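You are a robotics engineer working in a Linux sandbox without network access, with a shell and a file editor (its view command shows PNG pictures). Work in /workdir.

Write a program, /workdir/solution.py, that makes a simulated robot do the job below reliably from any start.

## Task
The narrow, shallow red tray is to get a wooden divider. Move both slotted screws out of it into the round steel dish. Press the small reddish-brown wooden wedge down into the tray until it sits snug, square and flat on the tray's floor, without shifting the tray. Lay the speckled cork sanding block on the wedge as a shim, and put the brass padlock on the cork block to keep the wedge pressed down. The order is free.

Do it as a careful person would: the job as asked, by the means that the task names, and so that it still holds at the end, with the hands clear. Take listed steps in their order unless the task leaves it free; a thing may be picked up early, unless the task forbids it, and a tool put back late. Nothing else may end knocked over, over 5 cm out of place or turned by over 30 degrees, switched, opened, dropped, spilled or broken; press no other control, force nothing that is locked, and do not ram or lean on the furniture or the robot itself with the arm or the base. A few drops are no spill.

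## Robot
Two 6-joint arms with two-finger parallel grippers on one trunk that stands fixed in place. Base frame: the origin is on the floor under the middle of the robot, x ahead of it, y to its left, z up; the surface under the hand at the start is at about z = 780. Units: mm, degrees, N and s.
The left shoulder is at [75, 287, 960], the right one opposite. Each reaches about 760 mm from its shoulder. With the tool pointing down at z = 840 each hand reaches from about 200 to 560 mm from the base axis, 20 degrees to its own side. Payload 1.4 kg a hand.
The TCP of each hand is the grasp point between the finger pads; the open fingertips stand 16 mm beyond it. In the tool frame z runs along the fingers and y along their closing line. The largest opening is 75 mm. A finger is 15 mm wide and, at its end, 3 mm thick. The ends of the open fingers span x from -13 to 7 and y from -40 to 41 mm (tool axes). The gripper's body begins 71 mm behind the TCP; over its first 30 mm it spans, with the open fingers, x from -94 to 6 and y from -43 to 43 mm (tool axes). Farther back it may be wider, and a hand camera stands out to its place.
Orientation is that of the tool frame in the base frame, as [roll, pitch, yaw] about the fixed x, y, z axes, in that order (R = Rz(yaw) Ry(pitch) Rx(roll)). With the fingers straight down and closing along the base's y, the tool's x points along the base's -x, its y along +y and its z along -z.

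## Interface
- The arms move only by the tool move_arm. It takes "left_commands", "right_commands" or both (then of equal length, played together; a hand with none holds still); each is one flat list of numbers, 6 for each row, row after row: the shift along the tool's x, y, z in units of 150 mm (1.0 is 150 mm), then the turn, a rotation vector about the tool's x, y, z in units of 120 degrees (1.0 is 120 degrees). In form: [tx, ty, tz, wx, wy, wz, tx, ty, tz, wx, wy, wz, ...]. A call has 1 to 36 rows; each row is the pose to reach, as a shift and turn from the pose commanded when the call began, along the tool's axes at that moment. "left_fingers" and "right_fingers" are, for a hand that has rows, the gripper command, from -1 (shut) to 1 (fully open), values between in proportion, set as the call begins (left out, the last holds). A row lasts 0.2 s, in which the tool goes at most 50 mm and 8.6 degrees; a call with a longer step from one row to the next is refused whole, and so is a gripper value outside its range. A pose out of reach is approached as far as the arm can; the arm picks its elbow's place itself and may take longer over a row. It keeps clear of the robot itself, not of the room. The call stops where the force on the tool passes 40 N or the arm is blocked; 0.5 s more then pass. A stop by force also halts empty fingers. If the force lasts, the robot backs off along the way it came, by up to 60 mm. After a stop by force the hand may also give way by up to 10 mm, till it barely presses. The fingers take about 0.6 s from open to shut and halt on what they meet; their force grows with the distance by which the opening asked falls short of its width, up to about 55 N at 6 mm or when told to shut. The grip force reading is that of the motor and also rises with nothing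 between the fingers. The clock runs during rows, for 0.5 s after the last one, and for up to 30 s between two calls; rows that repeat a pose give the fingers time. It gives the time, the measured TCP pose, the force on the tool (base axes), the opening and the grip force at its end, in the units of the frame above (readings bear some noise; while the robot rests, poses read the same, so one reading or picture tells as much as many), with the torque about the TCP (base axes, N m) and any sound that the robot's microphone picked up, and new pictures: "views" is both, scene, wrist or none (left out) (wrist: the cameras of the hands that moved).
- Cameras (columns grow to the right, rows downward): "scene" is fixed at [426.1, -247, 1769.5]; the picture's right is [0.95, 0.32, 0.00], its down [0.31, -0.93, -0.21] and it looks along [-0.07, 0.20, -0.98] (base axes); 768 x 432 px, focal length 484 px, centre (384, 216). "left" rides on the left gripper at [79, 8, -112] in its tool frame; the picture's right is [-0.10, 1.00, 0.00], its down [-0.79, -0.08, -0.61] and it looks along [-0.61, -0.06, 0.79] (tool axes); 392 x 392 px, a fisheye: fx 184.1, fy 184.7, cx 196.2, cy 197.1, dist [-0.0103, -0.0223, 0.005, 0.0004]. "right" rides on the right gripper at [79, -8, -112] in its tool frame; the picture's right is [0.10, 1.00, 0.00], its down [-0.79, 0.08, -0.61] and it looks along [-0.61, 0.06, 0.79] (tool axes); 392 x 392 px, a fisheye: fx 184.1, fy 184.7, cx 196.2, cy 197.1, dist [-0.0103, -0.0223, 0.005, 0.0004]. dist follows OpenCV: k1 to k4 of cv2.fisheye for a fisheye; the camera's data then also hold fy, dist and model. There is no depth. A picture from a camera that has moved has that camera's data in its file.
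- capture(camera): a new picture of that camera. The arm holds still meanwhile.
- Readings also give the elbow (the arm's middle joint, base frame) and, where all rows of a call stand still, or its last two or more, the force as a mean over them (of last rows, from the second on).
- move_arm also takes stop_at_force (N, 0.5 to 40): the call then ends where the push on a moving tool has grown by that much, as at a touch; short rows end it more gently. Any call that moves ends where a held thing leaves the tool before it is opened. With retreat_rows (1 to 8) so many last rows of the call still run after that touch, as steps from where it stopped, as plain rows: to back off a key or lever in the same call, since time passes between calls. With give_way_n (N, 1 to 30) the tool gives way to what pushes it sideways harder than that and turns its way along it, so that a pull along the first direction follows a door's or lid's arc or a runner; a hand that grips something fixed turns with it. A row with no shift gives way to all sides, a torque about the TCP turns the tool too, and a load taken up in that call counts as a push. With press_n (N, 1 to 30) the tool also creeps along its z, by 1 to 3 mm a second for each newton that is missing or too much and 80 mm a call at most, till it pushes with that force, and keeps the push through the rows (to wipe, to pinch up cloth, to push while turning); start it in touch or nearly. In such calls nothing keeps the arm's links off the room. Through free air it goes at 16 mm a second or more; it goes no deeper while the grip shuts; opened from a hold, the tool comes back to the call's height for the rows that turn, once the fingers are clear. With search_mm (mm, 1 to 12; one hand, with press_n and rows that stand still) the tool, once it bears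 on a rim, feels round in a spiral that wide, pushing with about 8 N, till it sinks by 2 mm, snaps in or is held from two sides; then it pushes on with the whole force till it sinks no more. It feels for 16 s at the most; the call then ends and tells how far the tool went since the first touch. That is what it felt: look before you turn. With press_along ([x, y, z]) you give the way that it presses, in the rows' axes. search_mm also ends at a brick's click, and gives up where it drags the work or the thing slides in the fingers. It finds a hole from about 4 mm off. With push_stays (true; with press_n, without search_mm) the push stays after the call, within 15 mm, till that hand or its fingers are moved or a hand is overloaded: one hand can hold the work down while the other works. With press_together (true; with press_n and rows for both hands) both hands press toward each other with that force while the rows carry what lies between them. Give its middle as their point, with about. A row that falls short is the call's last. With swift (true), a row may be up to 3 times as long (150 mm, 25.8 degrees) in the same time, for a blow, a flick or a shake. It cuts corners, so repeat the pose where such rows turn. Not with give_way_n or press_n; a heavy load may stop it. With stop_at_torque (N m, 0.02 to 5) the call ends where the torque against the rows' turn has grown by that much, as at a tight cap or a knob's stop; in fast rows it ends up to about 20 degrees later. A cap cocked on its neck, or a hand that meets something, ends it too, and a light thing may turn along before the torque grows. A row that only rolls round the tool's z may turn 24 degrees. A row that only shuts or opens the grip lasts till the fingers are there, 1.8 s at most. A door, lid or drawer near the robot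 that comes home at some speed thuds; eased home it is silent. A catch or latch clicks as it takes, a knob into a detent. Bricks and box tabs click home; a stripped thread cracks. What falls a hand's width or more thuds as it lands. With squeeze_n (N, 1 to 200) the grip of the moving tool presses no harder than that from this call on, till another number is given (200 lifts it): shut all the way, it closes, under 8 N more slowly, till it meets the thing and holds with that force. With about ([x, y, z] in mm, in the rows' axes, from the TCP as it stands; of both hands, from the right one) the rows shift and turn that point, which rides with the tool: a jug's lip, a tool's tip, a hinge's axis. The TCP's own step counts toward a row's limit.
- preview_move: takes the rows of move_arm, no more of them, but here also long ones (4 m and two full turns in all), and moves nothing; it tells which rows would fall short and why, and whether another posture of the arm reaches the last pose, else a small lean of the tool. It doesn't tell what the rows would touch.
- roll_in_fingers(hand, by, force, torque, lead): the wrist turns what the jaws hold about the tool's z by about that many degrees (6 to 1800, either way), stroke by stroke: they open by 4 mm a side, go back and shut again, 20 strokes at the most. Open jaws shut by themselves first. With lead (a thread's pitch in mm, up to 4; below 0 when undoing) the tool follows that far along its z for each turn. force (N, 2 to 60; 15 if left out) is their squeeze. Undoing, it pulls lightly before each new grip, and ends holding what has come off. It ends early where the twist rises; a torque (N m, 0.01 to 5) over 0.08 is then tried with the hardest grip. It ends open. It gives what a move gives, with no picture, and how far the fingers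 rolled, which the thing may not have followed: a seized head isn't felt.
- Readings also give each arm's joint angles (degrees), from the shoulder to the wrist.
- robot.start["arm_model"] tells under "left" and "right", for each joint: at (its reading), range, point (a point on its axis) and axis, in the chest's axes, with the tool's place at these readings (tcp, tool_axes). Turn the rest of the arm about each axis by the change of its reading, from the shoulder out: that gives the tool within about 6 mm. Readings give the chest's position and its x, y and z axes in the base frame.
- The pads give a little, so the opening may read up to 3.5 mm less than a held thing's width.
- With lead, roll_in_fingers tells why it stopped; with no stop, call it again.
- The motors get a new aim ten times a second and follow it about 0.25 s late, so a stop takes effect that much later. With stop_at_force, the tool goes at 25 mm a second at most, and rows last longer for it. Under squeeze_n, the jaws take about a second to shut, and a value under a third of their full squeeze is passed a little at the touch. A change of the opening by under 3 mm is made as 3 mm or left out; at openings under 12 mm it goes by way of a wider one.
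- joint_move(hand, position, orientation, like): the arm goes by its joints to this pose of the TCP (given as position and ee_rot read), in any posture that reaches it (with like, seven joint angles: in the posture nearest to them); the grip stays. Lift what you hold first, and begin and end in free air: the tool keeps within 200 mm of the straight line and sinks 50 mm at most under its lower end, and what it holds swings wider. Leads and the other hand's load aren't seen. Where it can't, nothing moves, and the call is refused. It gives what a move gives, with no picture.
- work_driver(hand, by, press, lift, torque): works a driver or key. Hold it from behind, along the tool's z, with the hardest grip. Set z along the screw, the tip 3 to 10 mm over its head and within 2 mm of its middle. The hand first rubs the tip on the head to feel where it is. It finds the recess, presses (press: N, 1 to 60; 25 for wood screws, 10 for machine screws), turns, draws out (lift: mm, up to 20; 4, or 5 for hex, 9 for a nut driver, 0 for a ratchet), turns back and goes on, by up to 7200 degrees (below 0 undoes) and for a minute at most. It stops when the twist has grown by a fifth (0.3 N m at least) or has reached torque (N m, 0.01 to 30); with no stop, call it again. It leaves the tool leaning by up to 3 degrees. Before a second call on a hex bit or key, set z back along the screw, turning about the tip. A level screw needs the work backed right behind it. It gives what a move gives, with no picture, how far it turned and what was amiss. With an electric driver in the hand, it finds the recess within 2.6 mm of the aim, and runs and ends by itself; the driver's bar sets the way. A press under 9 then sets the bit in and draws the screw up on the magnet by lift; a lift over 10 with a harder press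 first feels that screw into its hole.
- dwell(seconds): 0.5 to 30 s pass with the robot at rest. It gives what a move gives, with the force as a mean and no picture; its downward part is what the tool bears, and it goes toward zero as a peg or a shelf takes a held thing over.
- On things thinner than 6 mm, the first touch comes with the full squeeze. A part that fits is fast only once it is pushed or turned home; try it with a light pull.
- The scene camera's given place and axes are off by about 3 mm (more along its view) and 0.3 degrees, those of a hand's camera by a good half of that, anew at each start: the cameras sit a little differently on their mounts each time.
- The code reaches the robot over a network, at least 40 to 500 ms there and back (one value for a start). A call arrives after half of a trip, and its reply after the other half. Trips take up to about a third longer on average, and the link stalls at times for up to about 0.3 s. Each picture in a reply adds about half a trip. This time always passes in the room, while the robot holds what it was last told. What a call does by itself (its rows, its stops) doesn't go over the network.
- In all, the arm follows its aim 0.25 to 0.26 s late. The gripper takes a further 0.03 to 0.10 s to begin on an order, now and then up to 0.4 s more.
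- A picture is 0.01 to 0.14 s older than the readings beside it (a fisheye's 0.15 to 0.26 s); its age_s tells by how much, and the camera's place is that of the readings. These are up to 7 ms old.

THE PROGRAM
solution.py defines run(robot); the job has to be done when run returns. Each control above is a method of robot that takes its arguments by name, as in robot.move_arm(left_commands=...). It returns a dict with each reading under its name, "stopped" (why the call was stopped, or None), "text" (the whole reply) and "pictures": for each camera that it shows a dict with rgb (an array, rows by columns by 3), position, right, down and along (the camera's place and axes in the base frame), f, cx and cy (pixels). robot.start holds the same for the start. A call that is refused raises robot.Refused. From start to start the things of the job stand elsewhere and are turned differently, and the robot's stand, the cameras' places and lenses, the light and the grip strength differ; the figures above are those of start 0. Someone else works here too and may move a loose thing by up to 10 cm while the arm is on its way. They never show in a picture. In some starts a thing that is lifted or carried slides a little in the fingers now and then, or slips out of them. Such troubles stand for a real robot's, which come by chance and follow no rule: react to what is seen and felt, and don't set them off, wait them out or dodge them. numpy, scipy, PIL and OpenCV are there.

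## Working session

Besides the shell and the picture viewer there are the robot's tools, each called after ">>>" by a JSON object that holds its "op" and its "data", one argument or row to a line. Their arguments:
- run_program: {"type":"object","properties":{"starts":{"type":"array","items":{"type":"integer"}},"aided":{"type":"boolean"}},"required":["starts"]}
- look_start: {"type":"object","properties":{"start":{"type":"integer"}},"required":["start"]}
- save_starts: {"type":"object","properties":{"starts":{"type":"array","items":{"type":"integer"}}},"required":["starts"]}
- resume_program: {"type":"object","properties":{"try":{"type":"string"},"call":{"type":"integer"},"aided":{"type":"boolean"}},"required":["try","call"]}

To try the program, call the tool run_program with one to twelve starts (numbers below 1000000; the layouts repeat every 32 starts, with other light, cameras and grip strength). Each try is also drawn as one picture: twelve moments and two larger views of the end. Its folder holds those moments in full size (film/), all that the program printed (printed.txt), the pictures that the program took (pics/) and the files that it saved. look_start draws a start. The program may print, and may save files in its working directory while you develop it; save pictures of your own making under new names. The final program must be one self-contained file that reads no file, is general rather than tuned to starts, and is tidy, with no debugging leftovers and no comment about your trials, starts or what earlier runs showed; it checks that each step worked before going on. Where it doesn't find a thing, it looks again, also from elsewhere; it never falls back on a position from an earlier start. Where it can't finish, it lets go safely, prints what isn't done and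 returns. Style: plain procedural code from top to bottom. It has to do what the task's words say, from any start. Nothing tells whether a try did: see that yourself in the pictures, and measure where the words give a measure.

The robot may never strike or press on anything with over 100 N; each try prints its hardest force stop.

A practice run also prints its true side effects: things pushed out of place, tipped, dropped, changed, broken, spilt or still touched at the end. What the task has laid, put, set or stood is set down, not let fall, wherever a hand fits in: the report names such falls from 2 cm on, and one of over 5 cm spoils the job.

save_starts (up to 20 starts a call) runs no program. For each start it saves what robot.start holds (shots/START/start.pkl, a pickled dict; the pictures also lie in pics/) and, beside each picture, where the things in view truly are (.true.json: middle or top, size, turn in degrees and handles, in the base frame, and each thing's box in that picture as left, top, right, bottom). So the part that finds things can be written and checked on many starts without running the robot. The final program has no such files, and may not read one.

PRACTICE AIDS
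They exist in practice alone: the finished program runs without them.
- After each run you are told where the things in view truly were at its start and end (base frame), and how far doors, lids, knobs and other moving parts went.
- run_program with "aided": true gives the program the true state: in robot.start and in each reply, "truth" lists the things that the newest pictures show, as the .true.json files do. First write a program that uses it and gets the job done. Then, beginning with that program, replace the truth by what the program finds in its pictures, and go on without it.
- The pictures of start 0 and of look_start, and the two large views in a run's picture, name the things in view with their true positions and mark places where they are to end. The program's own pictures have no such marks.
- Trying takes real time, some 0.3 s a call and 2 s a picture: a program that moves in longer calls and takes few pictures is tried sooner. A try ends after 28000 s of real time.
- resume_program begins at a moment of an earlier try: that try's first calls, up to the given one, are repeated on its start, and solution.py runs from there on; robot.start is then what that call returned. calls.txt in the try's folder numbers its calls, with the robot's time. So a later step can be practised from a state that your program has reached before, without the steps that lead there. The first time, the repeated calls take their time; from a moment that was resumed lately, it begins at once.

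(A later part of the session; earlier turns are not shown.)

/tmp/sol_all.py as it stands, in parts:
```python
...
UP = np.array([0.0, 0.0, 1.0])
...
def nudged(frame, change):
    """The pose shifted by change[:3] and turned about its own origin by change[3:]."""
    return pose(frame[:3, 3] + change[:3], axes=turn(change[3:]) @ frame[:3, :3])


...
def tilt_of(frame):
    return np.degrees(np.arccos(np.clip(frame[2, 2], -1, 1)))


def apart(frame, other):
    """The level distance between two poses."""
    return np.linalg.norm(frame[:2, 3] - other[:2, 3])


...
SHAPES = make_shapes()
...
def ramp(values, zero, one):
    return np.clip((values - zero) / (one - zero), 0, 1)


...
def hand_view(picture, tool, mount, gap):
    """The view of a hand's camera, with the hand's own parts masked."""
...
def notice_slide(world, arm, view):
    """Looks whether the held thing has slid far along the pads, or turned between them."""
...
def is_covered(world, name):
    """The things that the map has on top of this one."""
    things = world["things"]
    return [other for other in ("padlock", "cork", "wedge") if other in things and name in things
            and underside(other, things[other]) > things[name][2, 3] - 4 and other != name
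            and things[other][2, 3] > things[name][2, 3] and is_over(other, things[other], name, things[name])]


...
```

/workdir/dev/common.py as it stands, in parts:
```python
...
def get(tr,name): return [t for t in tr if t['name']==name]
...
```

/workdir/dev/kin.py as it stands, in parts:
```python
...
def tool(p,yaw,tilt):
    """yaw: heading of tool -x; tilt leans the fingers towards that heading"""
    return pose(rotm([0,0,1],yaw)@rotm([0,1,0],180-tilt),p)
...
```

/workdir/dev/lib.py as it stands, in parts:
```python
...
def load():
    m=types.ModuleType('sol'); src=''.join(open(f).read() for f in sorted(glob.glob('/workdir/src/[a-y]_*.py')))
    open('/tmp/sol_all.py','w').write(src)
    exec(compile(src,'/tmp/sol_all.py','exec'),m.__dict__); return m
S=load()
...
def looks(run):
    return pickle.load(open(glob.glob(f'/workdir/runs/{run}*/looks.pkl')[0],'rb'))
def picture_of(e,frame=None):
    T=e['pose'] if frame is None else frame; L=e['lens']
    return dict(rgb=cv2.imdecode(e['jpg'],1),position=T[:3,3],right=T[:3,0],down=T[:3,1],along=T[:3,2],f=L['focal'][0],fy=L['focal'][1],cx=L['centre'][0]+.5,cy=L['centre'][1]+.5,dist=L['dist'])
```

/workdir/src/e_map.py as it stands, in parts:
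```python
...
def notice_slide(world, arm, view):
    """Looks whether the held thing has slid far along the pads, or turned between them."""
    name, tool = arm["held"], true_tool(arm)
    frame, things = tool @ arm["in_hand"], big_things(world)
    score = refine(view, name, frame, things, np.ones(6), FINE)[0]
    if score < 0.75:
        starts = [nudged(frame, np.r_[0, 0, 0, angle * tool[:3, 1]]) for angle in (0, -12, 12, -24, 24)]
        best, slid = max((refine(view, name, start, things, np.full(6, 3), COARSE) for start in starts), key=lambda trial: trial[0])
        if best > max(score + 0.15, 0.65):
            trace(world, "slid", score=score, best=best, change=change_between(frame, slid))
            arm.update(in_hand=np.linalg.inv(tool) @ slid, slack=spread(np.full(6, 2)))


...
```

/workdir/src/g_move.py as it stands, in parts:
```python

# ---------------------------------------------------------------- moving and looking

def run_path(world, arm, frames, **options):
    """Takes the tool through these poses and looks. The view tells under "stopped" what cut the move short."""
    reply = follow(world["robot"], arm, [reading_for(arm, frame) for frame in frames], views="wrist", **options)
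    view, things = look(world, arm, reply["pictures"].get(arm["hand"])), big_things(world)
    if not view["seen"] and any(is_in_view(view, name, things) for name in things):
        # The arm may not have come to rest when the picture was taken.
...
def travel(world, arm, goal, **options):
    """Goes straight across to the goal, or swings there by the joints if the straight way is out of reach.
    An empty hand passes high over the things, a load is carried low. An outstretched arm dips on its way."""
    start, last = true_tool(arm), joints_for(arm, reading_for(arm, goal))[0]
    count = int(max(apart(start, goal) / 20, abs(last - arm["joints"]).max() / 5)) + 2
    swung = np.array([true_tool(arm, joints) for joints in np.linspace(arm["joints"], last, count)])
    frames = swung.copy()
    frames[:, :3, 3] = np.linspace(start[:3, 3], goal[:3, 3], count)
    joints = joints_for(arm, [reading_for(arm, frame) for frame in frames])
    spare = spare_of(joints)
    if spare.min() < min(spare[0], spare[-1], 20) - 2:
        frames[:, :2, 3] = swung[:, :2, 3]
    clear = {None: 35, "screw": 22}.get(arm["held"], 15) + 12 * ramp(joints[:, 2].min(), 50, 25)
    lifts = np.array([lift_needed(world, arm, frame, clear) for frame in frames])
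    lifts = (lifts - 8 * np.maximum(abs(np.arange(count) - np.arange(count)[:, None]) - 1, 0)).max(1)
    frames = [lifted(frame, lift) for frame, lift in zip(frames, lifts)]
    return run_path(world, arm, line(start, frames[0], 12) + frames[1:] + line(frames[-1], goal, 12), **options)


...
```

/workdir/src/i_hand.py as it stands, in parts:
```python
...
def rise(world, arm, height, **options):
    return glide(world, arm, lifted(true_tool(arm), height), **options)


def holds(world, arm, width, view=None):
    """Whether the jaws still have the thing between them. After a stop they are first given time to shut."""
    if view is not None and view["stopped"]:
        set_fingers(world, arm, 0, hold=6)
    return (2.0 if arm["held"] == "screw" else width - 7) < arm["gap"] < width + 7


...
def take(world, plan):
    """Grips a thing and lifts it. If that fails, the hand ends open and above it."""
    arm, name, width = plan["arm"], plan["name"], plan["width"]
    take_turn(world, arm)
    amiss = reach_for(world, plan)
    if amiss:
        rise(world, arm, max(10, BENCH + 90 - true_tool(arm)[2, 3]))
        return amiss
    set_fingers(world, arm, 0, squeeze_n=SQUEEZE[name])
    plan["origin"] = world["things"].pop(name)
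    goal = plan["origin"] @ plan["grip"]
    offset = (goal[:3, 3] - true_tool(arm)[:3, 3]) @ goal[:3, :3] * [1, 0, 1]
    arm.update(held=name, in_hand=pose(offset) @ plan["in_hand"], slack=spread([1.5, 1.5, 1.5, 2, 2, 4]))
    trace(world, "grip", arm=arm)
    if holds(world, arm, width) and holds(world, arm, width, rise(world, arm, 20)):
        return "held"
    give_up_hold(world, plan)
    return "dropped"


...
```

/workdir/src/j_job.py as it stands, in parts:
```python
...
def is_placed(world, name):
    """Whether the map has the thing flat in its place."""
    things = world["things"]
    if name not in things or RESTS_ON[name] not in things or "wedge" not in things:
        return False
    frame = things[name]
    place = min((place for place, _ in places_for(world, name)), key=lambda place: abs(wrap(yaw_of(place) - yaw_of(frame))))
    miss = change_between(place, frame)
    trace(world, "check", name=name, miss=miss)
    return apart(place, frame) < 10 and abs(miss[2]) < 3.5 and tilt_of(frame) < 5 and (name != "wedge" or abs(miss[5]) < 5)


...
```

```bash
cd /workdir/dev; python t_pics.py ../runs/031_start71 - 1.1 42 43 44 45 46 48; cat t_pics.py | head -40; python - <<'E'
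import pickle, numpy as np
np.set_printoptions(precision=1, suppress=True)
L=pickle.load(open('/workdir/runs/031_start71/looks.pkl','rb'))
for l in L:
    if 51<=l['n']<=61:
        for t in l['truth']:
            if t['name']=='sanding block': print(l['n'], l['tool'][:3,3], t['centre'], t['yaw'], t['tilt'], np.array(t['centre'])-l['tool'][:3,3])
E
```

```text
from lib import *
# usage: t_pics.py run crop-thing|- scale pic pic ...
run,what,k=sys.argv[1],sys.argv[2],float(sys.argv[3]); L={e['pic']:e for e in looks(run)}; ims=[]
for n in map(int,sys.argv[4:]):
    e=L[n]; p=picture_of(e); v=S.lens_of(p); v['rgb']=p['rgb']
    if what=='-':
        im=draw(v,e['seen'],k); im=draw(v,{a:b for a,b in e['things'].items() if a not in e['seen']},k,(255,0,255),im); im=im[int(20*k):int(290*k),int(20*k):int(372*k)].copy()
    else:
        P=e['things'][what][:3,3] if what in e['things'] else e['tool'][:3,3]
        c=np.clip(S.project(v,P).astype(int),80,310); im=cv2.resize(p['rgb'][c[1]-70:c[1]+70,c[0]-80:c[0]+80,::-1],None,fx=k,fy=k,interpolation=cv2.INTER_CUBIC)
    cv2.putText(im,str(n),(2,14),0,.5,(0,255,255),1); ims.append(im)
sheet(ims,min(len(ims),max(1,1450//ims[0].shape[1])))
51 [ 388.  -314.6  807.9] [398.0, -317.0, 795.0] 49.0 0 [ 10.   -2.4 -12.9]
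53 [ 386.5 -314.2  826.1] [396.0, -316.0, 796.0] 49.0 1 [  9.5  -1.8 -30.1]
54 [402.6 -55.8 852.2] [413.0, -60.0, 823.0] 60.0 1 [ 10.4  -4.2 -29.2]
55 [485.1 -81.6 857.3] [497.0, -82.0, 829.0] 59.0 10 [ 11.9  -0.4 -28.3]
56 [484.  -81.1 850.7] [496.0, -83.0, 823.0] 59.0 9 [ 12.   -1.9 -27.7]
57 [485.9 -80.  848.3] [498.0, -82.0, 821.0] 59.0 7 [ 12.1  -2.  -27.3]
58 [487.1 -78.3 844.7] [499.0, -81.0, 818.0] 59.0 2 [ 11.9  -2.7 -26.7]
59 [487.  -78.2 844.1] [499.0, -82.0, 817.0] 59.0 2 [ 12.   -3.8 -27.1]
60 [487.4 -78.1 843.5] [499.0, -82.0, 817.0] 59.0 1 [ 11.6  -3.9 -26.5]
```

View /tmp/m.png

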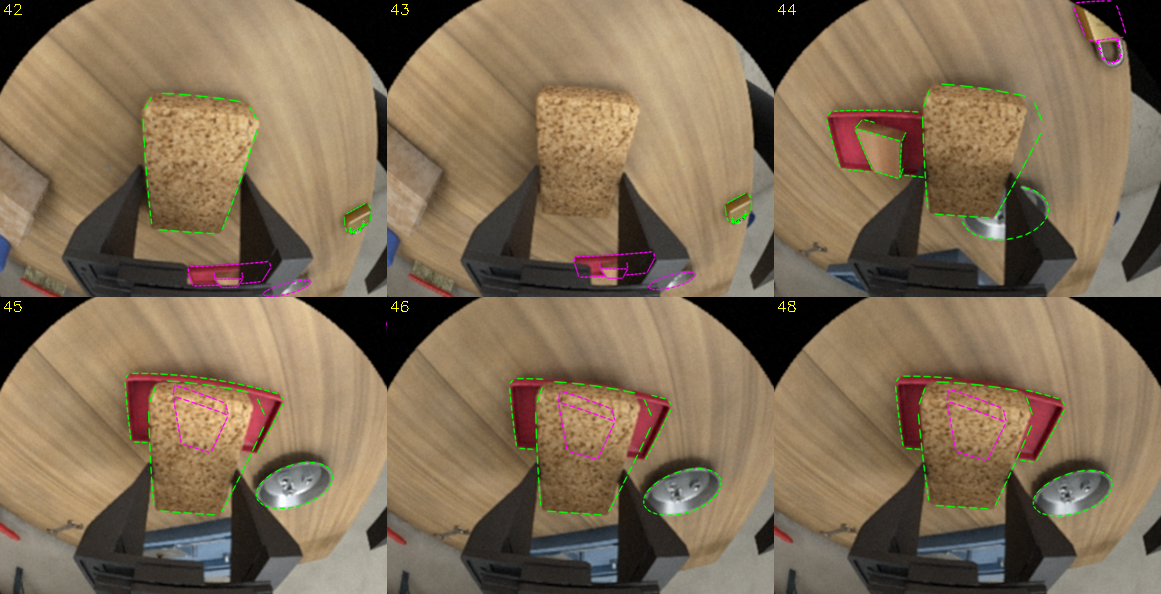

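```bash
cd /workdir/dev; cat > t_slide.py <<'E'
from lib import *
import glob, pickle
N={'wedge':'wood offcut','cork':'sanding block','padlock':'padlock','screw':'slotted screw'}
for run in sys.argv[1:]:
  for d in sorted(glob.glob(f'../runs/{run}_*')):
    try: L=pickle.load(open(d+'/looks.pkl','rb'))
    except Exception: continue
    prev=None
    for i,l in enumerate(L):
        h=l['held']
        if h in ('wedge','cork','padlock') and l['truth'] and i:
            def rel(l):
                t=[t for t in l['truth'] or [] if t['name']==N[h]]
                if not t: return None
                return np.array(t[0]['centre'])[2]-l['tool'][2,3], t[0]['tilt']
            a,b=rel(L[i-1]),rel(l)
            if a and b and L[i-1]['hand']==l['hand'] and (b[0]-a[0]<-4 or abs(b[1]-a[1])>12) and l['gap']>25:
                est=(l['tool']@l['in_hand'])[2,3]-l['tool'][2,3]
                print(d[8:], h, 'call',l['n'], 'first' if L[i-1]['held'] is None else '', f'dz {b[0]-a[0]:.0f} tilt {a[1]}->{b[1]} est err {est-b[0]:.0f} seen', h in l['seen'])
E
python t_slide.py 024 025 026 027 028 029 030 031
```

```text
029_start44 cork call 60  dz -4 tilt 0->1 est err 3 seen True
029_start49 cork call 61  dz -4 tilt 2->3 est err 6 seen True
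030_start53 wedge call 74 first dz -7 tilt 0->21 est err 7 seen False
030_start53 wedge call 76  dz 3 tilt 22->1 est err 0 seen False
030_start63 cork call 59  dz -6 tilt 0->2 est err 3 seen True
031_start53 cork call 60  dz -38 tilt 0->0 est err 38 seen False
031_start53 cork call 70 first dz -11 tilt 0->1 est err 3 seen True
031_start64 cork call 62 first dz -18 tilt 0->0 est err 19 seen False
031_start71 cork call 53 first dz -17 tilt 0->1 est err 18 seen False
031_start71 padlock call 68 first dz -19 tilt 0->0 est err 18 seen True
```

```bash
cd /workdir; cp -r src /tmp/src_031; python - <<'E'
import re
def sub(f,a,b):
    s=open('src/'+f).read(); assert s.count(a)==1,(f,a,s.count(a)); open('src/'+f,'w').write(s.replace(a,b))
sub('e_map.py','''        starts = [nudged(frame, np.r_[0, 0, 0, angle * tool[:3, 1]]) for angle in (0, -12, 12, -24, 24)]
''','''        starts = [nudged(frame, np.r_[-drop * UP, angle * tool[:3, 1]])
                  for drop in range(0, int(SHAPES[name]["height"]) - 10, 7) for angle in (0, -12, 12, -24, 24)]
''')
sub('g_move.py','''    An empty hand passes high over the things, a load is carried low. An outstretched arm dips on its way."""''',
'''    An outstretched arm dips on its way, so it passes higher over the things."""''')
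sub('g_move.py','''    clear = {None: 35, "screw": 22}.get(arm["held"], 15) + 12 * ramp(joints[:, 2].min(), 50, 25)
''','''    clear = CLEARANCE[arm["held"]] + 12 * ramp(joints[:, 2].min(), 50, 25)
''')
sub('g_move.py','''# ---------------------------------------------------------------- moving and looking

''','''# ---------------------------------------------------------------- moving and looking

# A load is carried low, but so that it stays clear even if it slides down to the fingertips.
CLEARANCE = {None: 35, "screw": 22, "wedge": 20, "cork": 32, "padlock": 20}


''')
sub('i_hand.py','holds(world, arm, width, rise(world, arm, 20))','holds(world, arm, width, rise(world, arm, CLEARANCE[name]))')
sub('j_job.py','''    return apart(place, frame) < 10 and abs(miss[2]) < 3.5''','''    near = apart(place, frame) < (14 if is_covered(world, name) else 10)
    return near and abs(miss[2]) < 3.5''')
E
sed -n 1,20p src/j_job.py; cd dev; cat lib.py | head -60
```

```text
# ---------------------------------------------------------------- the job

STACK = ("wedge", "cork", "padlock")


def is_placed(world, name):
    """Whether the map has the thing flat in its place."""
    things = world["things"]
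    if name not in things or RESTS_ON[name] not in things or "wedge" not in things:
        return False
    frame = things[name]
    place = min((place for place, _ in places_for(world, name)), key=lambda place: abs(wrap(yaw_of(place) - yaw_of(frame))))
    miss = change_between(place, frame)
    trace(world, "check", name=name, miss=miss)
    near = apart(place, frame) < (14 if is_covered(world, name) else 10)
    return near and abs(miss[2]) < 3.5 and tilt_of(frame) < 5 and (name != "wedge" or abs(miss[5]) < 5)


import sys,glob,types,json,pickle,numpy as np,cv2
np.set_printoptions(precision=2,suppress=True,linewidth=200)
def load():
    m=types.ModuleType('sol'); src=''.join(open(f).read() for f in sorted(glob.glob('/workdir/src/[a-y]_*.py')))
    open('/tmp/sol_all.py','w').write(src)
    exec(compile(src,'/tmp/sol_all.py','exec'),m.__dict__); return m
S=load()
from common import truth,start,get,reading,campose
NAMES={'red screw tray':'tray','steel dish':'dish','wood offcut':'wedge','sanding block':'cork','padlock':'padlock'}
def true_things(tr):
    o={}
    for t in tr:
        if t['name'] in NAMES:
            n=NAMES[t['name']]; T=S.pose(t['centre'],t['yaw'])
            if n=='padlock': T=T@S.pose([0,-13.5,0.5])
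            o[n]=T
    return o
def draw(view,things,k=3,col=(0,255,0),im=None):
    if im is None: im=cv2.resize(view['rgb'][:,:,::-1].astype(np.uint8),None,fx=k,fy=k,interpolation=cv2.INTER_CUBIC)
    for n,T in things.items():
        if n not in S.SHAPES or T is None: continue
        P,px,half,nr,ol=S.seen_edges(view,n,T,{a:b for a,b in things.items() if a in S.SHAPES and b is not None})
        for p,h in zip(px,half):
            a=((p-.7*h+.5)*k-.5)*16; b=((p+.7*h+.5)*k-.5)*16
            if abs(a).max()<1e6: cv2.line(im,tuple(int(v) for v in a),tuple(int(v) for v in b),col,1,cv2.LINE_AA,4)
        if n=='padlock':
            for p in S.project(view,S.carry(T,S.SHAPES[n]['shackle'])):
                if abs(p).max()<1e4: cv2.circle(im,tuple(int(v) for v in (p+.5)*k),1,col,-1)
    return im
def sheet(ims,cols,path='/tmp/m.png'):
    ims=list(ims)
    while len(ims)%cols: ims.append(np.zeros_like(ims[0]))
    cv2.imwrite(path,np.vstack([np.hstack(ims[i:i+cols]) for i in range(0,len(ims),cols)]))
def looks(run):
    return pickle.load(open(glob.glob(f'/workdir/runs/{run}*/looks.pkl')[0],'rb'))
def picture_of(e,frame=None):
    T=e['pose'] if frame is None else frame; L=e['lens']
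    return dict(rgb=cv2.imdecode(e['jpg'],1),position=T[:3,3],right=T[:3,0],down=T[:3,1],along=T[:3,2],f=L['focal'][0],fy=L['focal'][1],cx=L['centre'][0]+.5,cy=L['centre'][1]+.5,dist=L['dist'])
```

```bash
cd /workdir/dev; cat > t_slide2.py <<'E'
from lib import *
import time
N={'wedge':'wood offcut','cork':'sanding block'}
S.trace=lambda *a,**k: ev.append(k)
S.true_tool=lambda arm: arm['tool']
from multiprocessing import Pool
def job(d):
    global ev
    out=[]; n=0
    try: L=pickle.load(open(d+'/looks.pkl','rb'))
    except Exception: return [],0
    for i,l in enumerate(L):
        h=l['held']
        if h in N and l['gap']>25:
            t=[t for t in l['truth'] or [] if t['name']==N[h]]
            if not t: continue
            tool=l['pose']@np.linalg.inv(l['mount'])
            view=S.hand_view(picture_of(l),tool,l['mount'],l['gap'])
            arm=dict(held=h,tool=tool,in_hand=l['in_hand']); ev=[]; t0=time.time()
            S.notice_slide(dict(things={k:v for k,v in l['things'].items() if k!=h}),arm,view); n+=1
            e0=(tool@l['in_hand'])[2,3]-t[0]['centre'][2]; e1=(tool@arm['in_hand'])[2,3]-t[0]['centre'][2]
            if ev or abs(e0)>5: out.append(f"{d[8:]} {h} call {l['n']} zerr {e0:.1f}->{e1:.1f} tilt true {t[0]['tilt']} est {S.tilt_of(tool@arm['in_hand']):.0f} "+(f"{ev[0]['score']:.2f}->{ev[0]['best']:.2f}" if ev else '')+f" {time.time()-t0:.1f}s")
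    return out,n
ds=[d for r in sys.argv[1:] for d in sorted(glob.glob(f'../runs/{r}_*'))]
with Pool(4) as p: R=p.map(job,ds)
for o,n in R:
    for x in o: print(x)
print(sum(n for _,n in R))
E
nproc; OMP_NUM_THREADS=1 python t_slide2.py 029 030 031
```

```text
2
029_start49 wedge call 40 zerr 0.3->1.9 tilt true 1 est 23 0.46->0.65 0.3s
029_start49 cork call 61 zerr 6.3->6.3 tilt true 3 est 1  0.0s
029_start49 cork call 62 zerr 5.3->5.3 tilt true 3 est 0  0.4s
030_start53 wedge call 74 zerr 6.8->6.8 tilt true 21 est 2  0.3s
030_start54 wedge call 36 zerr -5.0->-5.0 tilt true 3 est 0  0.0s
031_start53 cork call 60 zerr 37.6->37.6 tilt true 0 est 0  0.4s
031_start64 cork call 62 zerr 18.5->2.2 tilt true 0 est 1 0.19->0.75 0.4s
031_start64 cork call 63 zerr 5.2->5.2 tilt true 1 est 4  0.0s
031_start71 cork call 53 zerr 18.2->1.9 tilt true 1 est 1 0.24->0.82 0.2s
031_start71 cork call 54 zerr 12.7->0.8 tilt true 1 est 1 0.72->0.87 0.2s
031_start71 cork call 55 zerr 8.7->0.7 tilt true 10 est 11 0.73->0.89 0.2s
031_start71 cork call 56 zerr 8.1->8.1 tilt true 9 est 0  0.2s
031_start71 cork call 57 zerr 7.4->7.4 tilt true 7 est 1  0.2s
369
```

```bash
cd /workdir; sed -i 's/if best > max(score + 0.15, 0.65):/if best > max(score + 0.15, 0.7):/' src/e_map.py; dev/build.sh dev/x_trace.py; cd dev; W=200 ./lg 031_start64 "screw|OUTCOME|miss|PLAN" 1 9
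```

```text
1850 solution.py
4 screws [0.99 [505.6 -93. 790.5] yaw 0.0, 0.99 [551.2 -89.2 790.5] yaw 0.0] [[506.0, -90.0, 791.0], [551.0, -86.0, 791.0]]
4 PLAN screw 2.0 [505.6 -93. 790.5] yaw 0.0 right lean 18 cant 0 10 None
5 screw 0.99 [505.2 -93. 790.5]
5 miss take screw 60 [-1.7 -1.8 -1.3 -0.1 0.5 0.2] elbow 56
5 screw 0.99 [505.2 -93. 790.5]
5 miss take screw 16 [-1.7 -1.8 43.2 -0.1 0.5 0.2] elbow 56
6 screw 0.48 [513.2 -89.8 790.5]
7 OUTCOME {name: screw, outcome: lost}
8 screws [0.98 [550.4 -89.2 790.5] yaw 0.0, 0.91 [526.8 -81.6 787.4] yaw -150.0 tilt 77.0] [[527.0, -79.0, 787.0], [551.0, -86.0, 791.0]]
8 PLAN screw 2.4 [550.4 -89.2 790.5] yaw 0.0 right lean 24 cant 0 10 None
9 screw 0.99 [549.6 -88.8 790.5]
9 miss take screw 60 [0.4 0.4 -0.6 0.2 0.1 -0.] elbow 48
9 screw 0.99 [549.6 -88.8 790.5]
9 miss take screw 16 [0.4 0.4 43.9 0.2 0.1 -0.] elbow 48
```

>>> {"op": "run_program", "data": {
  "starts": [72,73,74,75,76,77,78,79,80,81,82,83],
  "aided": true
}}

```text
start 72: the program ran to its end; ended at 227 s after 78 calls; force stops 0; side effects: none; picture: runs/032_start72/film.png
truly, at the start (base frame, mm): steel dish middle [501.0, 62.0, 790.0], turned 5.0 degrees; wood offcut middle [396.0, -67.0, 789.0], turned -102.0 degrees; screw tray top [516.0, -184.0, 784.0], turned -136.0 degrees; sanding block middle [490.0, -325.0, 795.0], turned -20.0 degrees; padlock middle [391.0, 93.0, 787.0], turned 139.0 degrees; red screw tray middle [516.0, -184.0, 786.0], turned -136.0 degrees; stay nut middle [489.0, 79.0, 788.0], turned 30.0 degrees; stay nut middle [492.0, 43.0, 788.0], turned 55.0 degrees; stay nut middle [522.0, 64.0, 788.0], turned 5.0 degrees; middle bench drawer middle [440.0, 10.0, 650.0], slid to 0.0 (shut 0.0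, open 328.0); hardwood block middle [640.0, -435.0, 805.0], turned -177.0 degrees; right bench drawer middle [440.0, -484.0, 650.0], slid to 0.0 (shut 0.0, open 328.0)
truly, at the end (base frame, mm): steel dish middle [501.0, 62.0, 790.0], turned 5.0 degrees; wood offcut middle [513.0, -185.0, 793.0], turned -46.0 degrees; screw tray top [515.0, -184.0, 784.0], turned -136.0 degrees; sanding block middle [514.0, -185.0, 817.0], turned 44.0 degrees; padlock middle [508.0, -190.0, 839.0], turned 135.0 degrees; right bench drawer middle [440.0, -484.0, 650.0], slid to 0.0 (shut 0.0, open 328.0); left bench drawer middle [441.0, 503.0, 650.0], slid to 0.0 (shut 0.0, open 328.0); red screw tray middle [515.0, -184.0, 786.0], turned -136.0 degrees; hardwood block middle [640.0, -435.0, 805.0], turned -177.0 degrees; punch middle [660.0, -535.0, 791.0], turned -3.0 degrees
truly, parts that move: middle bench drawer slides from 0 (shut) to 328 (open) mm: 0 at the start, 0 to 0 on the way, 0 at the end; right bench drawer slides from 0 (shut) to 328 (open) mm: 0 at the start, 0 to 0 on the way, 0 at the end; left bench drawer slides from 0 (shut) to 328 (open) mm: 0 at the start, 0 to 0 on the way, 0 at the end; near latch rod of the blue locker door slides from 0 (shut) to 16 (open) mm: 0 at the start, 0 to 0 on the way, 0 at the end; latch spindle of the blue locker door turns from 0 (shut) to 60 (open) degrees: 0 at the start, 0 to 0 on the way, 0 at the end
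The job is done.
calls 78 t 226.4

start 73: the program ran to its end; ended at 289 s after 89 calls; force stops 0; side effects: none; picture: runs/032_start73/film.png
truly, at the start (base frame, mm): steel dish middle [530.0, 148.0, 790.0], turned 10.0 degrees; wood offcut middle [387.0, -79.0, 789.0], turned 73.0 degrees; screw tray top [502.0, -58.0, 784.0], turned -18.0 degrees; sanding block middle [402.0, -198.0, 795.0], turned -125.0 degrees; padlock middle [415.0, 121.0, 787.0], turned 65.0 degrees; red screw tray middle [502.0, -58.0, 786.0], turned -18.0 degrees; stay nut middle [516.0, 164.0, 788.0], turned 35.0 degrees; stay nut middle [523.0, 128.0, 788.0], turned 60.0 degrees; stay nut middle [551.0, 151.0, 788.0], turned 10.0 degrees; middle bench drawer middle [440.0, 110.0, 650.0], slid to 0.0 (shut 0.0, open 328.0); hardwood block middle [640.0, -335.0, 805.0], turned -177.0 degrees; right bench drawer middle [440.0, -384.0, 650.0], slid to 0.0 (shut 0.0, open 328.0); near latch rod of the blue locker door middle [662.0, 312.0, 793.0], slid to 0.0 (shut 0.0, open 16.0)
truly, at the end (base frame, mm): steel dish middle [530.0, 148.0, 790.0], turned 10.0 degrees; wood offcut middle [499.0, -59.0, 793.0], turned 75.0 degrees; screw tray top [502.0, -58.0, 784.0], turned -18.0 degrees; sanding block middle [497.0, -58.0, 817.0], turned -108.0 degrees; padlock middle [491.0, -57.0, 839.0], turned 72.0 degrees; right bench drawer middle [440.0, -384.0, 650.0], slid to 0.0 (shut 0.0, open 328.0); punch middle [660.0, -435.0, 791.0], turned -3.0 degrees; left bench drawer middle [441.0, 603.0, 650.0], slid to 0.0 (shut 0.0, open 328.0); hardwood block middle [640.0, -335.0, 805.0], turned -177.0 degrees; stay nut middle [516.0, 164.0, 788.0], turned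 35.0 degrees
truly, parts that move: middle bench drawer slides from 0 (shut) to 328 (open) mm: 0 at the start, 0 to 0 on the way, 0 at the end; right bench drawer slides from 0 (shut) to 328 (open) mm: 0 at the start, 0 to 0 on the way, 0 at the end; near latch rod of the blue locker door slides from 0 (shut) to 16 (open) mm: 0 at the start, 0 to 0 on the way, 0 at the end; left bench drawer slides from 0 (shut) to 328 (open) mm: 0 at the start, 0 to 0 on the way, 0 at the end; latch spindle of the blue locker door turns from 0 (shut) to 60 (open) degrees: 0 at the start, 0 to 0 on the way, 0 at the end
The job is done.
calls 89 t 288.9

start 74: the program ran to its end; ended at 386 s after 144 calls; force stops 0; side effects: none; picture: runs/032_start74/film.png
truly, at the start (base frame, mm): steel dish middle [433.0, 39.0, 790.0], turned -78.0 degrees; wood offcut middle [455.0, -203.0, 789.0], turned -55.0 degrees; screw tray top [472.0, -95.0, 784.0], turned -10.0 degrees; sanding block middle [342.0, -295.0, 795.0], turned -64.0 degrees; padlock middle [294.0, -33.0, 787.0], turned 180.0 degrees; stay nut middle [413.0, 45.0, 788.0], turned -28.0 degrees; stay nut middle [437.0, 18.0, 788.0], turned -78.0 degrees; stay nut middle [449.0, 53.0, 788.0], turned -53.0 degrees; red screw tray middle [472.0, -95.0, 786.0], turned -10.0 degrees; middle bench drawer middle [390.0, 10.0, 650.0], slid to 0.0 (shut 0.0, open 328.0); hardwood block middle [590.0, -435.0, 805.0], turned -177.0 degrees; near latch rod of the blue locker door middle [612.0, 212.0, 793.0], slid to 0.0 (shut 0.0, open 16.0); right bench drawer middle [390.0, -483.0, 650.0], slid to 0.0 (shut 0.0, open 328.0)
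truly, at the end (base frame, mm): steel dish middle [433.0, 39.0, 790.0], turned -78.0 degrees; wood offcut middle [469.0, -95.0, 793.0], turned -101.0 degrees; screw tray top [472.0, -96.0, 784.0], turned -10.0 degrees; sanding block middle [472.0, -95.0, 817.0], turned -11.0 degrees; padlock middle [464.0, -94.0, 839.0], turned 79.0 degrees; right bench drawer middle [390.0, -483.0, 650.0], slid to 0.0 (shut 0.0, open 328.0); left bench drawer middle [391.0, 503.0, 650.0], slid to 0.0 (shut 0.0, open 328.0); hardwood block middle [590.0, -435.0, 805.0], turned -177.0 degrees; punch middle [610.0, -535.0, 791.0], turned -3.0 degrees; red screw tray middle [472.0, -96.0, 786.0], turned -10.0 degrees; blue lock cover middle [660.0, 525.0, 798.0], turned -88.0 degrees
truly, parts that move: middle bench drawer slides from 0 (shut) to 328 (open) mm: 0 at the start, 0 to 0 on the way, 0 at the end; near latch rod of the blue locker door slides from 0 (shut) to 16 (open) mm: 0 at the start, 0 to 0 on the way, 0 at the end; right bench drawer slides from 0 (shut) to 328 (open) mm: 0 at the start, 0 to 0 on the way, 0 at the end; left bench drawer slides from 0 (shut) to 328 (open) mm: 0 at the start, 0 to 0 on the way, 0 at the end; latch spindle of the blue locker door turns from 0 (shut) to 60 (open) degrees: 0 at the start, 0 to 0 on the way, 0 at the end
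The job is done.
calls 144 t 386.4

start 75: the program ran to its end; ended at 277 s after 85 calls; force stops 0; side effects: none; picture: runs/032_start75/film.png
truly, at the start (base frame, mm): steel dish middle [647.0, 168.0, 790.0], turned 5.0 degrees; wood offcut middle [496.0, -21.0, 789.0], turned -53.0 degrees; screw tray top [598.0, 19.0, 784.0], turned -105.0 degrees; sanding block middle [519.0, -193.0, 795.0], turned 4.0 degrees; padlock middle [538.0, 212.0, 787.0], turned -5.0 degrees; red screw tray middle [598.0, 19.0, 786.0], turned -105.0 degrees; stay nut middle [635.0, 185.0, 788.0], turned 30.0 degrees; stay nut middle [638.0, 149.0, 788.0], turned 55.0 degrees; stay nut middle [668.0, 169.0, 788.0], turned 5.0 degrees
truly, at the end (base frame, mm): steel dish middle [647.0, 168.0, 790.0], turned 5.0 degrees; wood offcut middle [599.0, 18.0, 793.0], turned -15.0 degrees; screw tray top [598.0, 19.0, 784.0], turned -105.0 degrees; sanding block middle [600.0, 19.0, 817.0], turned 29.0 degrees; padlock middle [593.0, 23.0, 839.0], turned 75.0 degrees
truly, parts that move: middle bench drawer slides from 0 (shut) to 328 (open) mm: 0 at the start, 0 to 0 on the way, 0 at the end; near latch rod of the blue locker door slides from 0 (shut) to 16 (open) mm: 0 at the start, 0 to 0 on the way, 0 at the end; right bench drawer slides from 0 (shut) to 328 (open) mm: 0 at the start, 0 to 0 on the way, 0 at the end; latch spindle of the blue locker door turns from 0 (shut) to 60 (open) degrees: 0 at the start, 0 to 0 on the way, 0 at the end; left bench drawer slides from 0 (shut) to 328 (open) mm: 0 at the start, 0 to 0 on the way, 0 at the end
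The job is done.
calls 85 t 276.9

start 76: the program ran to its end; ended at 282 s after 90 calls; force stops 0; side effects: none; picture: runs/032_start76/film.png
truly, at the start (base frame, mm): slotted screw middle [551.0, -42.0, 791.0], turned -75.0 degrees; steel dish middle [519.0, 175.0, 790.0], turned 105.0 degrees; slotted screw middle [562.0, -85.0, 791.0], turned -75.0 degrees; wood offcut middle [450.0, -101.0, 789.0], turned -165.0 degrees; screw tray top [556.0, -61.0, 784.0], turned -75.0 degrees; sanding block middle [444.0, -307.0, 795.0], turned -174.0 degrees; padlock middle [396.0, 45.0, 787.0], turned -82.0 degrees; stay nut middle [504.0, 160.0, 788.0], turned 130.0 degrees; red screw tray middle [556.0, -61.0, 786.0], turned -75.0 degrees; stay nut middle [514.0, 195.0, 788.0], turned 105.0 degrees; stay nut middle [539.0, 169.0, 788.0], turned 155.0 degrees; middle bench drawer middle [490.0, 10.0, 650.0], slid to 0.0 (shut 0.0, open 328.0)
truly, at the end (base frame, mm): steel dish middle [519.0, 175.0, 790.0], turned 105.0 degrees; wood offcut middle [554.0, -62.0, 793.0], turned 15.0 degrees; screw tray top [556.0, -61.0, 784.0], turned -75.0 degrees; sanding block middle [555.0, -60.0, 817.0], turned -165.0 degrees; padlock middle [560.0, -59.0, 839.0], turned -73.0 degrees; stay nut middle [514.0, 195.0, 788.0], turned 105.0 degrees; right bench drawer middle [490.0, -484.0, 650.0], slid to 0.0 (shut 0.0, open 328.0); left bench drawer middle [491.0, 503.0, 650.0], slid to 0.0 (shut 0.0, open 328.0); stay nut middle [504.0, 160.0, 788.0], turned 130.0 degrees; stay nut middle [539.0, 169.0, 788.0], turned 155.0 degrees
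truly, parts that move: middle bench drawer slides from 0 (shut) to 328 (open) mm: 0 at the start, 0 to 0 on the way, 0 at the end; left bench drawer slides from 0 (shut) to 328 (open) mm: 0 at the start, 0 to 0 on the way, 0 at the end; right bench drawer slides from 0 (shut) to 328 (open) mm: 0 at the start, 0 to 0 on the way, 0 at the end; near latch rod of the blue locker door slides from 0 (shut) to 16 (open) mm: 0 at the start, 0 to 0 on the way, 0 at the end; latch spindle of the blue locker door turns from 0 (shut) to 60 (open) degrees: 0 at the start, 0 to 0 on the way, 0 at the end
The job is done.
calls 90 t 281.6

start 77: the program ran to its end; ended at 316 s after 108 calls; force stops 0; side effects: none; picture: runs/032_start77/film.png
truly, at the start (base frame, mm): steel dish middle [634.0, 73.0, 790.0], turned 102.0 degrees; wood offcut middle [478.0, -167.0, 789.0], turned 63.0 degrees; screw tray top [600.0, -50.0, 784.0], turned 180.0 degrees; sanding block middle [601.0, -154.0, 795.0], turned -168.0 degrees; padlock middle [493.0, 164.0, 787.0], turned -7.0 degrees; red screw tray middle [600.0, -50.0, 786.0], turned 180.0 degrees; stay nut middle [619.0, 59.0, 788.0], turned 127.0 degrees; stay nut middle [630.0, 93.0, 788.0], turned 102.0 degrees; middle bench drawer middle [540.0, 60.0, 650.0], slid to 0.0 (shut 0.0, open 328.0); stay nut middle [654.0, 67.0, 788.0], turned 152.0 degrees
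truly, at the end (base frame, mm): steel dish middle [634.0, 73.0, 790.0], turned 102.0 degrees; wood offcut middle [602.0, -49.0, 793.0], turned 91.0 degrees; screw tray top [601.0, -50.0, 784.0], turned -180.0 degrees; sanding block middle [604.0, -48.0, 817.0], turned -179.0 degrees; padlock middle [611.0, -48.0, 839.0], turned -90.0 degrees; right bench drawer middle [540.0, -434.0, 650.0], slid to 0.0 (shut 0.0, open 328.0)
truly, parts that move: middle bench drawer slides from 0 (shut) to 328 (open) mm: 0 at the start, 0 to 0 on the way, 0 at the end; right bench drawer slides from 0 (shut) to 328 (open) mm: 0 at the start, 0 to 0 on the way, 0 at the end; near latch rod of the blue locker door slides from 0 (shut) to 16 (open) mm: 0 at the start, 0 to 0 on the way, 0 at the end; latch spindle of the blue locker door turns from 0 (shut) to 60 (open) degrees: 0 at the start, 0 to 0 on the way, 0 at the end; left bench drawer slides from 0 (shut) to 328 (open) mm: 0 at the start, 0 to 0 on the way, 0 at the end
The job is done.
calls 108 t 316.2

start 78: the program ran to its end; ended at 206 s after 78 calls; force stops 0; side effects: none; picture: runs/032_start78/film.png
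truly, at the start (base frame, mm): slotted screw middle [521.0, -143.0, 791.0], turned 45.0 degrees; steel dish middle [535.0, 37.0, 790.0], turned 95.0 degrees; slotted screw middle [553.0, -112.0, 791.0], turned 45.0 degrees; wood offcut middle [352.0, -197.0, 789.0], turned -4.0 degrees; screw tray top [535.0, -129.0, 784.0], turned 45.0 degrees; sanding block middle [383.0, -312.0, 795.0], turned -59.0 degrees; padlock middle [325.0, 34.0, 787.0], turned 28.0 degrees; stay nut middle [518.0, 25.0, 788.0], turned 120.0 degrees; stay nut middle [533.0, 58.0, 788.0], turned 95.0 degrees; red screw tray middle [535.0, -129.0, 786.0], turned 45.0 degrees; stay nut middle [554.0, 28.0, 788.0], turned 145.0 degrees; middle bench drawer middle [440.0, 10.0, 650.0], slid to 0.0 (shut 0.0, open 328.0); hardwood block middle [640.0, -435.0, 805.0], turned -177.0 degrees
truly, at the end (base frame, mm): steel dish middle [535.0, 37.0, 790.0], turned 95.0 degrees; slotted screw middle [537.0, 30.0, 791.0], turned 60.0 degrees; wood offcut middle [536.0, -130.0, 793.0], turned -45.0 degrees; screw tray top [535.0, -129.0, 784.0], turned 45.0 degrees; sanding block middle [536.0, -128.0, 817.0], turned 45.0 degrees; padlock middle [538.0, -127.0, 839.0], turned -44.0 degrees; right bench drawer middle [440.0, -484.0, 650.0], slid to 0.0 (shut 0.0, open 328.0); left bench drawer middle [441.0, 503.0, 650.0], slid to 0.0 (shut 0.0, open 328.0); hardwood block middle [640.0, -435.0, 805.0], turned -177.0 degrees; punch middle [660.0, -535.0, 791.0], turned -3.0 degrees
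truly, parts that move: middle bench drawer slides from 0 (shut) to 328 (open) mm: 0 at the start, 0 to 0 on the way, 0 at the end; left bench drawer slides from 0 (shut) to 328 (open) mm: 0 at the start, 0 to 0 on the way, 0 at the end; right bench drawer slides from 0 (shut) to 328 (open) mm: 0 at the start, 0 to 0 on the way, 0 at the end; near latch rod of the blue locker door slides from 0 (shut) to 16 (open) mm: 0 at the start, 0 to 0 on the way, 0 at the end
The job is done.
calls 78 t 205.9

start 79: the program ran to its end; ended at 257 s after 85 calls; force stops 0; side effects: none; picture: runs/032_start79/film.png
truly, at the start (base frame, mm): steel dish middle [631.0, 277.0, 790.0], turned -104.0 degrees; wood offcut middle [474.0, -221.0, 789.0], turned -140.0 degrees; screw tray top [535.0, 69.0, 784.0], turned 15.0 degrees; sanding block middle [600.0, -227.0, 795.0], turned 106.0 degrees; padlock middle [471.0, 177.0, 787.0], turned -116.0 degrees; red screw tray middle [535.0, 69.0, 786.0], turned 15.0 degrees; stay nut middle [626.0, 256.0, 788.0], turned -104.0 degrees; stay nut middle [616.0, 291.0, 788.0], turned -54.0 degrees; stay nut middle [651.0, 283.0, 788.0], turned -79.0 degrees; middle bench drawer middle [590.0, 110.0, 650.0], slid to 0.0 (shut 0.0, open 328.0)
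truly, at the end (base frame, mm): steel dish middle [631.0, 277.0, 790.0], turned -104.0 degrees; wood offcut middle [536.0, 70.0, 793.0], turned -75.0 degrees; screw tray top [536.0, 69.0, 784.0], turned 15.0 degrees; sanding block middle [544.0, 71.0, 817.0], turned -166.0 degrees; padlock middle [541.0, 65.0, 839.0], turned -121.0 degrees; stay nut middle [616.0, 291.0, 788.0], turned -54.0 degrees
truly, parts that move: middle bench drawer slides from 0 (shut) to 328 (open) mm: 0 at the start, 0 to 0 on the way, 0 at the end; near latch rod of the blue locker door slides from 0 (shut) to 16 (open) mm: 0 at the start, 0 to 0 on the way, 0 at the end; latch spindle of the blue locker door turns from 0 (shut) to 60 (open) degrees: 0 at the start, 0 to 0 on the way, 0 at the end; left bench drawer slides from 0 (shut) to 328 (open) mm: 0 at the start, 0 to 0 on the way, 0 at the end; right bench drawer slides from 0 (shut) to 328 (open) mm: 0 at the start, 0 to 0 on the way, 0 at the end
The job is done.
calls 85 t 257.2

start 80: the program ran to its end; ended at 230 s after 85 calls; force stops 0; side effects: none; picture: runs/032_start80/film.png
truly, at the start (base frame, mm): steel dish middle [582.0, 231.0, 790.0], turned 66.0 degrees; wood offcut middle [440.0, -94.0, 789.0], turned 59.0 degrees; screw tray top [500.0, 80.0, 784.0], turned 172.0 degrees; sanding block middle [633.0, -116.0, 795.0], turned 46.0 degrees; padlock middle [443.0, 298.0, 787.0], turned 50.0 degrees; red screw tray middle [500.0, 80.0, 786.0], turned 172.0 degrees; stay nut middle [561.0, 229.0, 788.0], turned 91.0 degrees; stay nut middle [595.0, 214.0, 788.0], turned 116.0 degrees; stay nut middle [591.0, 250.0, 788.0], turned 66.0 degrees; middle bench drawer middle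 [540.0, 160.0, 650.0], slid to 0.0 (shut 0.0, open 328.0)
truly, at the end (base frame, mm): steel dish middle [582.0, 231.0, 790.0], turned 66.0 degrees; wood offcut middle [501.0, 81.0, 793.0], turned 83.0 degrees; screw tray top [500.0, 80.0, 784.0], turned 172.0 degrees; sanding block middle [505.0, 85.0, 817.0], turned 36.0 degrees; padlock middle [493.0, 80.0, 839.0], turned 82.0 degrees; stay nut middle [561.0, 229.0, 788.0], turned 91.0 degrees; stay nut middle [591.0, 250.0, 788.0], turned 66.0 degrees; right bench drawer middle [540.0, -333.0, 650.0], slid to 0.0 (shut 0.0, open 328.0)
truly, parts that move: middle bench drawer slides from 0 (shut) to 328 (open) mm: 0 at the start, 0 to 0 on the way, 0 at the end; right bench drawer slides from 0 (shut) to 328 (open) mm: 0 at the start, 0 to 0 on the way, 0 at the end; near latch rod of the blue locker door slides from 0 (shut) to 16 (open) mm: 0 at the start, 0 to 0 on the way, 0 at the end; latch spindle of the blue locker door turns from 0 (shut) to 60 (open) degrees: 0 at the start, 0 to 0 on the way, 0 at the end; left bench drawer slides from 0 (shut) to 328 (open) mm: 0 at the start, 0 to 0 on the way, 0 at the end
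The job is done.
calls 85 t 229.9

start 81: the program ran to its end; ended at 219 s after 76 calls; force stops 0; side effects: none; picture: runs/032_start81/film.png
truly, at the start (base frame, mm): slotted screw middle [471.0, -31.0, 791.0], turned -36.0 degrees; steel dish middle [478.0, 116.0, 790.0], turned -11.0 degrees; slotted screw middle [507.0, -58.0, 791.0], turned -36.0 degrees; wood offcut middle [386.0, -235.0, 789.0], turned -4.0 degrees; screw tray top [487.0, -43.0, 784.0], turned -36.0 degrees; sanding block middle [454.0, -331.0, 795.0], turned 17.0 degrees; padlock middle [366.0, -38.0, 787.0], turned -85.0 degrees; stay nut middle [465.0, 100.0, 788.0], turned 39.0 degrees; stay nut middle [471.0, 136.0, 788.0], turned 14.0 degrees; stay nut middle [499.0, 112.0, 788.0], turned -11.0 degrees; red screw tray middle [487.0, -43.0, 786.0], turned -36.0 degrees; middle bench drawer middle [440.0, 10.0, 650.0], slid to 0.0 (shut 0.0, open 328.0); hardwood block middle [640.0, -435.0, 805.0], turned -177.0 degrees; right bench drawer middle [440.0, -484.0, 650.0], slid to 0.0 (shut 0.0, open 328.0)
truly, at the end (base frame, mm): slotted screw middle [479.0, 108.0, 791.0], turned -22.0 degrees; steel dish middle [478.0, 116.0, 790.0], turned -11.0 degrees; slotted screw middle [484.0, 120.0, 787.0], turned 30.0 degrees; wood offcut middle [488.0, -44.0, 793.0], turned 53.0 degrees; screw tray top [487.0, -43.0, 784.0], turned -36.0 degrees; sanding block middle [487.0, -43.0, 817.0], turned 54.0 degrees; padlock middle [493.0, -39.0, 839.0], turned -36.0 degrees; right bench drawer middle [440.0, -484.0, 650.0], slid to 0.0 (shut 0.0, open 328.0); left bench drawer middle [441.0, 503.0, 650.0], slid to 0.0 (shut 0.0, open 328.0); hardwood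 block middle [640.0, -435.0, 805.0], turned -177.0 degrees; punch middle [660.0, -535.0, 791.0], turned -3.0 degrees; stay nut middle [471.0, 136.0, 788.0], turned 14.0 degrees; stay nut middle [465.0, 100.0, 788.0], turned 39.0 degrees; stay nut middle [499.0, 112.0, 788.0], turned -10.0 degrees
truly, parts that move: middle bench drawer slides from 0 (shut) to 328 (open) mm: 0 at the start, 0 to 0 on the way, 0 at the end; right bench drawer slides from 0 (shut) to 328 (open) mm: 0 at the start, 0 to 0 on the way, 0 at the end; left bench drawer slides from 0 (shut) to 328 (open) mm: 0 at the start, 0 to 0 on the way, 0 at the end; near latch rod of the blue locker door slides from 0 (shut) to 16 (open) mm: 0 at the start, 0 to 0 on the way, 0 at the end; latch spindle of the blue locker door turns from 0 (shut) to 60 (open) degrees: 0 at the start, 0 to 0 on the way, 0 at the end
The job is done.
calls 76 t 218.9

start 82: the program ran to its end; ended at 274 s after 94 calls; force stops 0; side effects: none; picture: runs/032_start82/film.png
truly, at the start (base frame, mm): slotted screw middle [622.0, 30.0, 791.0], turned -156.0 degrees; steel dish middle [568.0, 170.0, 790.0], turned 9.0 degrees; slotted screw middle [581.0, 12.0, 791.0], turned -156.0 degrees; wood offcut middle [413.0, -80.0, 789.0], turned -77.0 degrees; screw tray top [604.0, 22.0, 784.0], turned -156.0 degrees; sanding block middle [577.0, -178.0, 795.0], turned 76.0 degrees; padlock middle [415.0, 137.0, 787.0], turned 137.0 degrees; stay nut middle [555.0, 186.0, 788.0], turned 34.0 degrees; stay nut middle [561.0, 150.0, 788.0], turned 59.0 degrees; stay nut middle [589.0, 173.0, 788.0], turned 9.0 degrees; red screw tray middle [604.0, 22.0, 786.0], turned -156.0 degrees; middle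 bench drawer middle [540.0, 160.0, 650.0], slid to 0.0 (shut 0.0, open 328.0)
truly, at the end (base frame, mm): slotted screw middle [561.0, 167.0, 787.0], turned -122.0 degrees; steel dish middle [568.0, 170.0, 790.0], turned 9.0 degrees; slotted screw middle [573.0, 175.0, 790.0], turned -137.0 degrees; wood offcut middle [603.0, 20.0, 793.0], turned -65.0 degrees; screw tray top [604.0, 22.0, 784.0], turned -156.0 degrees; sanding block middle [606.0, 21.0, 817.0], turned 23.0 degrees; padlock middle [595.0, 23.0, 839.0], turned 70.0 degrees; stay nut middle [555.0, 186.0, 788.0], turned 34.0 degrees; right bench drawer middle [540.0, -333.0, 650.0], slid to 0.0 (shut 0.0, open 328.0); narrow cupboard door middle [355.0, -808.0, 748.0], turned to 86.0 degrees (shut 0.0, open 88.0)
truly, parts that move: middle bench drawer slides from 0 (shut) to 328 (open) mm: 0 at the start, 0 to 0 on the way, 0 at the end; narrow cupboard door turns from 0 (shut) to 88 (open) degrees: 86 at the start, 86 to 86 on the way, 86 at the end; near latch rod of the blue locker door slides from 0 (shut) to 16 (open) mm: 0 at the start, 0 to 0 on the way, 0 at the end; right bench drawer slides from 0 (shut) to 328 (open) mm: 0 at the start, 0 to 0 on the way, 0 at the end; latch spindle of the blue locker door turns from 0 (shut) to 60 (open) degrees: 0 at the start, 0 to 0 on the way, 0 at the end
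The job is done.
calls 94 t 273.6

start 83: the program ran to its end; ended at 201 s after 76 calls; force stops 0; side effects: none; picture: runs/032_start83/film.png
truly, at the start (base frame, mm): slotted screw middle [489.0, -131.0, 791.0], turned -79.0 degrees; steel dish middle [513.0, 24.0, 790.0], turned 151.0 degrees; slotted screw middle [498.0, -175.0, 791.0], turned -79.0 degrees; wood offcut middle [350.0, -69.0, 789.0], turned -48.0 degrees; screw tray top [493.0, -150.0, 784.0], turned -79.0 degrees; sanding block middle [478.0, -307.0, 795.0], turned -70.0 degrees; padlock middle [373.0, 74.0, 787.0], turned 100.0 degrees; red screw tray middle [493.0, -150.0, 786.0], turned -79.0 degrees; stay nut middle [495.0, 34.0, 788.0], turned 151.0 degrees; stay nut middle [513.0, 3.0, 788.0], turned 176.0 degrees; stay nut middle [531.0, 35.0, 788.0], turned -159.0 degrees; middle bench drawer middle [440.0, 60.0, 650.0], slid to 0.0 (shut 0.0, open 328.0); hardwood block middle [640.0, -385.0, 805.0], turned -177.0 degrees; right bench drawer middle [440.0, -434.0, 650.0], slid to 0.0 (shut 0.0, open 328.0); punch middle [660.0, -485.0, 791.0], turned -3.0 degrees
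truly, at the end (base frame, mm): slotted screw middle [513.0, 15.0, 791.0], turned -62.0 degrees; steel dish middle [513.0, 24.0, 790.0], turned 151.0 degrees; wood offcut middle [491.0, -150.0, 793.0], turned 11.0 degrees; screw tray top [493.0, -150.0, 784.0], turned -79.0 degrees; sanding block middle [490.0, -150.0, 817.0], turned 10.0 degrees; padlock middle [488.0, -150.0, 839.0], turned 102.0 degrees; right bench drawer middle [440.0, -434.0, 650.0], slid to 0.0 (shut 0.0, open 328.0); left bench drawer middle [441.0, 553.0, 650.0], slid to 0.0 (shut 0.0, open 328.0); punch middle [660.0, -485.0, 791.0], turned -3.0 degrees; hardwood block middle [640.0, -385.0, 805.0], turned -177.0 degrees; red screw tray middle [493.0, -150.0, 786.0], turned -79.0 degrees
truly, parts that move: middle bench drawer slides from 0 (shut) to 328 (open) mm: 0 at the start, 0 to 0 on the way, 0 at the end; right bench drawer slides from 0 (shut) to 328 (open) mm: 0 at the start, 0 to 0 on the way, 0 at the end; left bench drawer slides from 0 (shut) to 328 (open) mm: 0 at the start, 0 to 0 on the way, 0 at the end; near latch rod of the blue locker door slides from 0 (shut) to 16 (open) mm: 0 at the start, 0 to 0 on the way, 0 at the end; latch spindle of the blue locker door turns from 0 (shut) to 60 (open) degrees: 0 at the start, 0 to 0 on the way, 0 at the end
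The job is done.
calls 76 t 201.2
```

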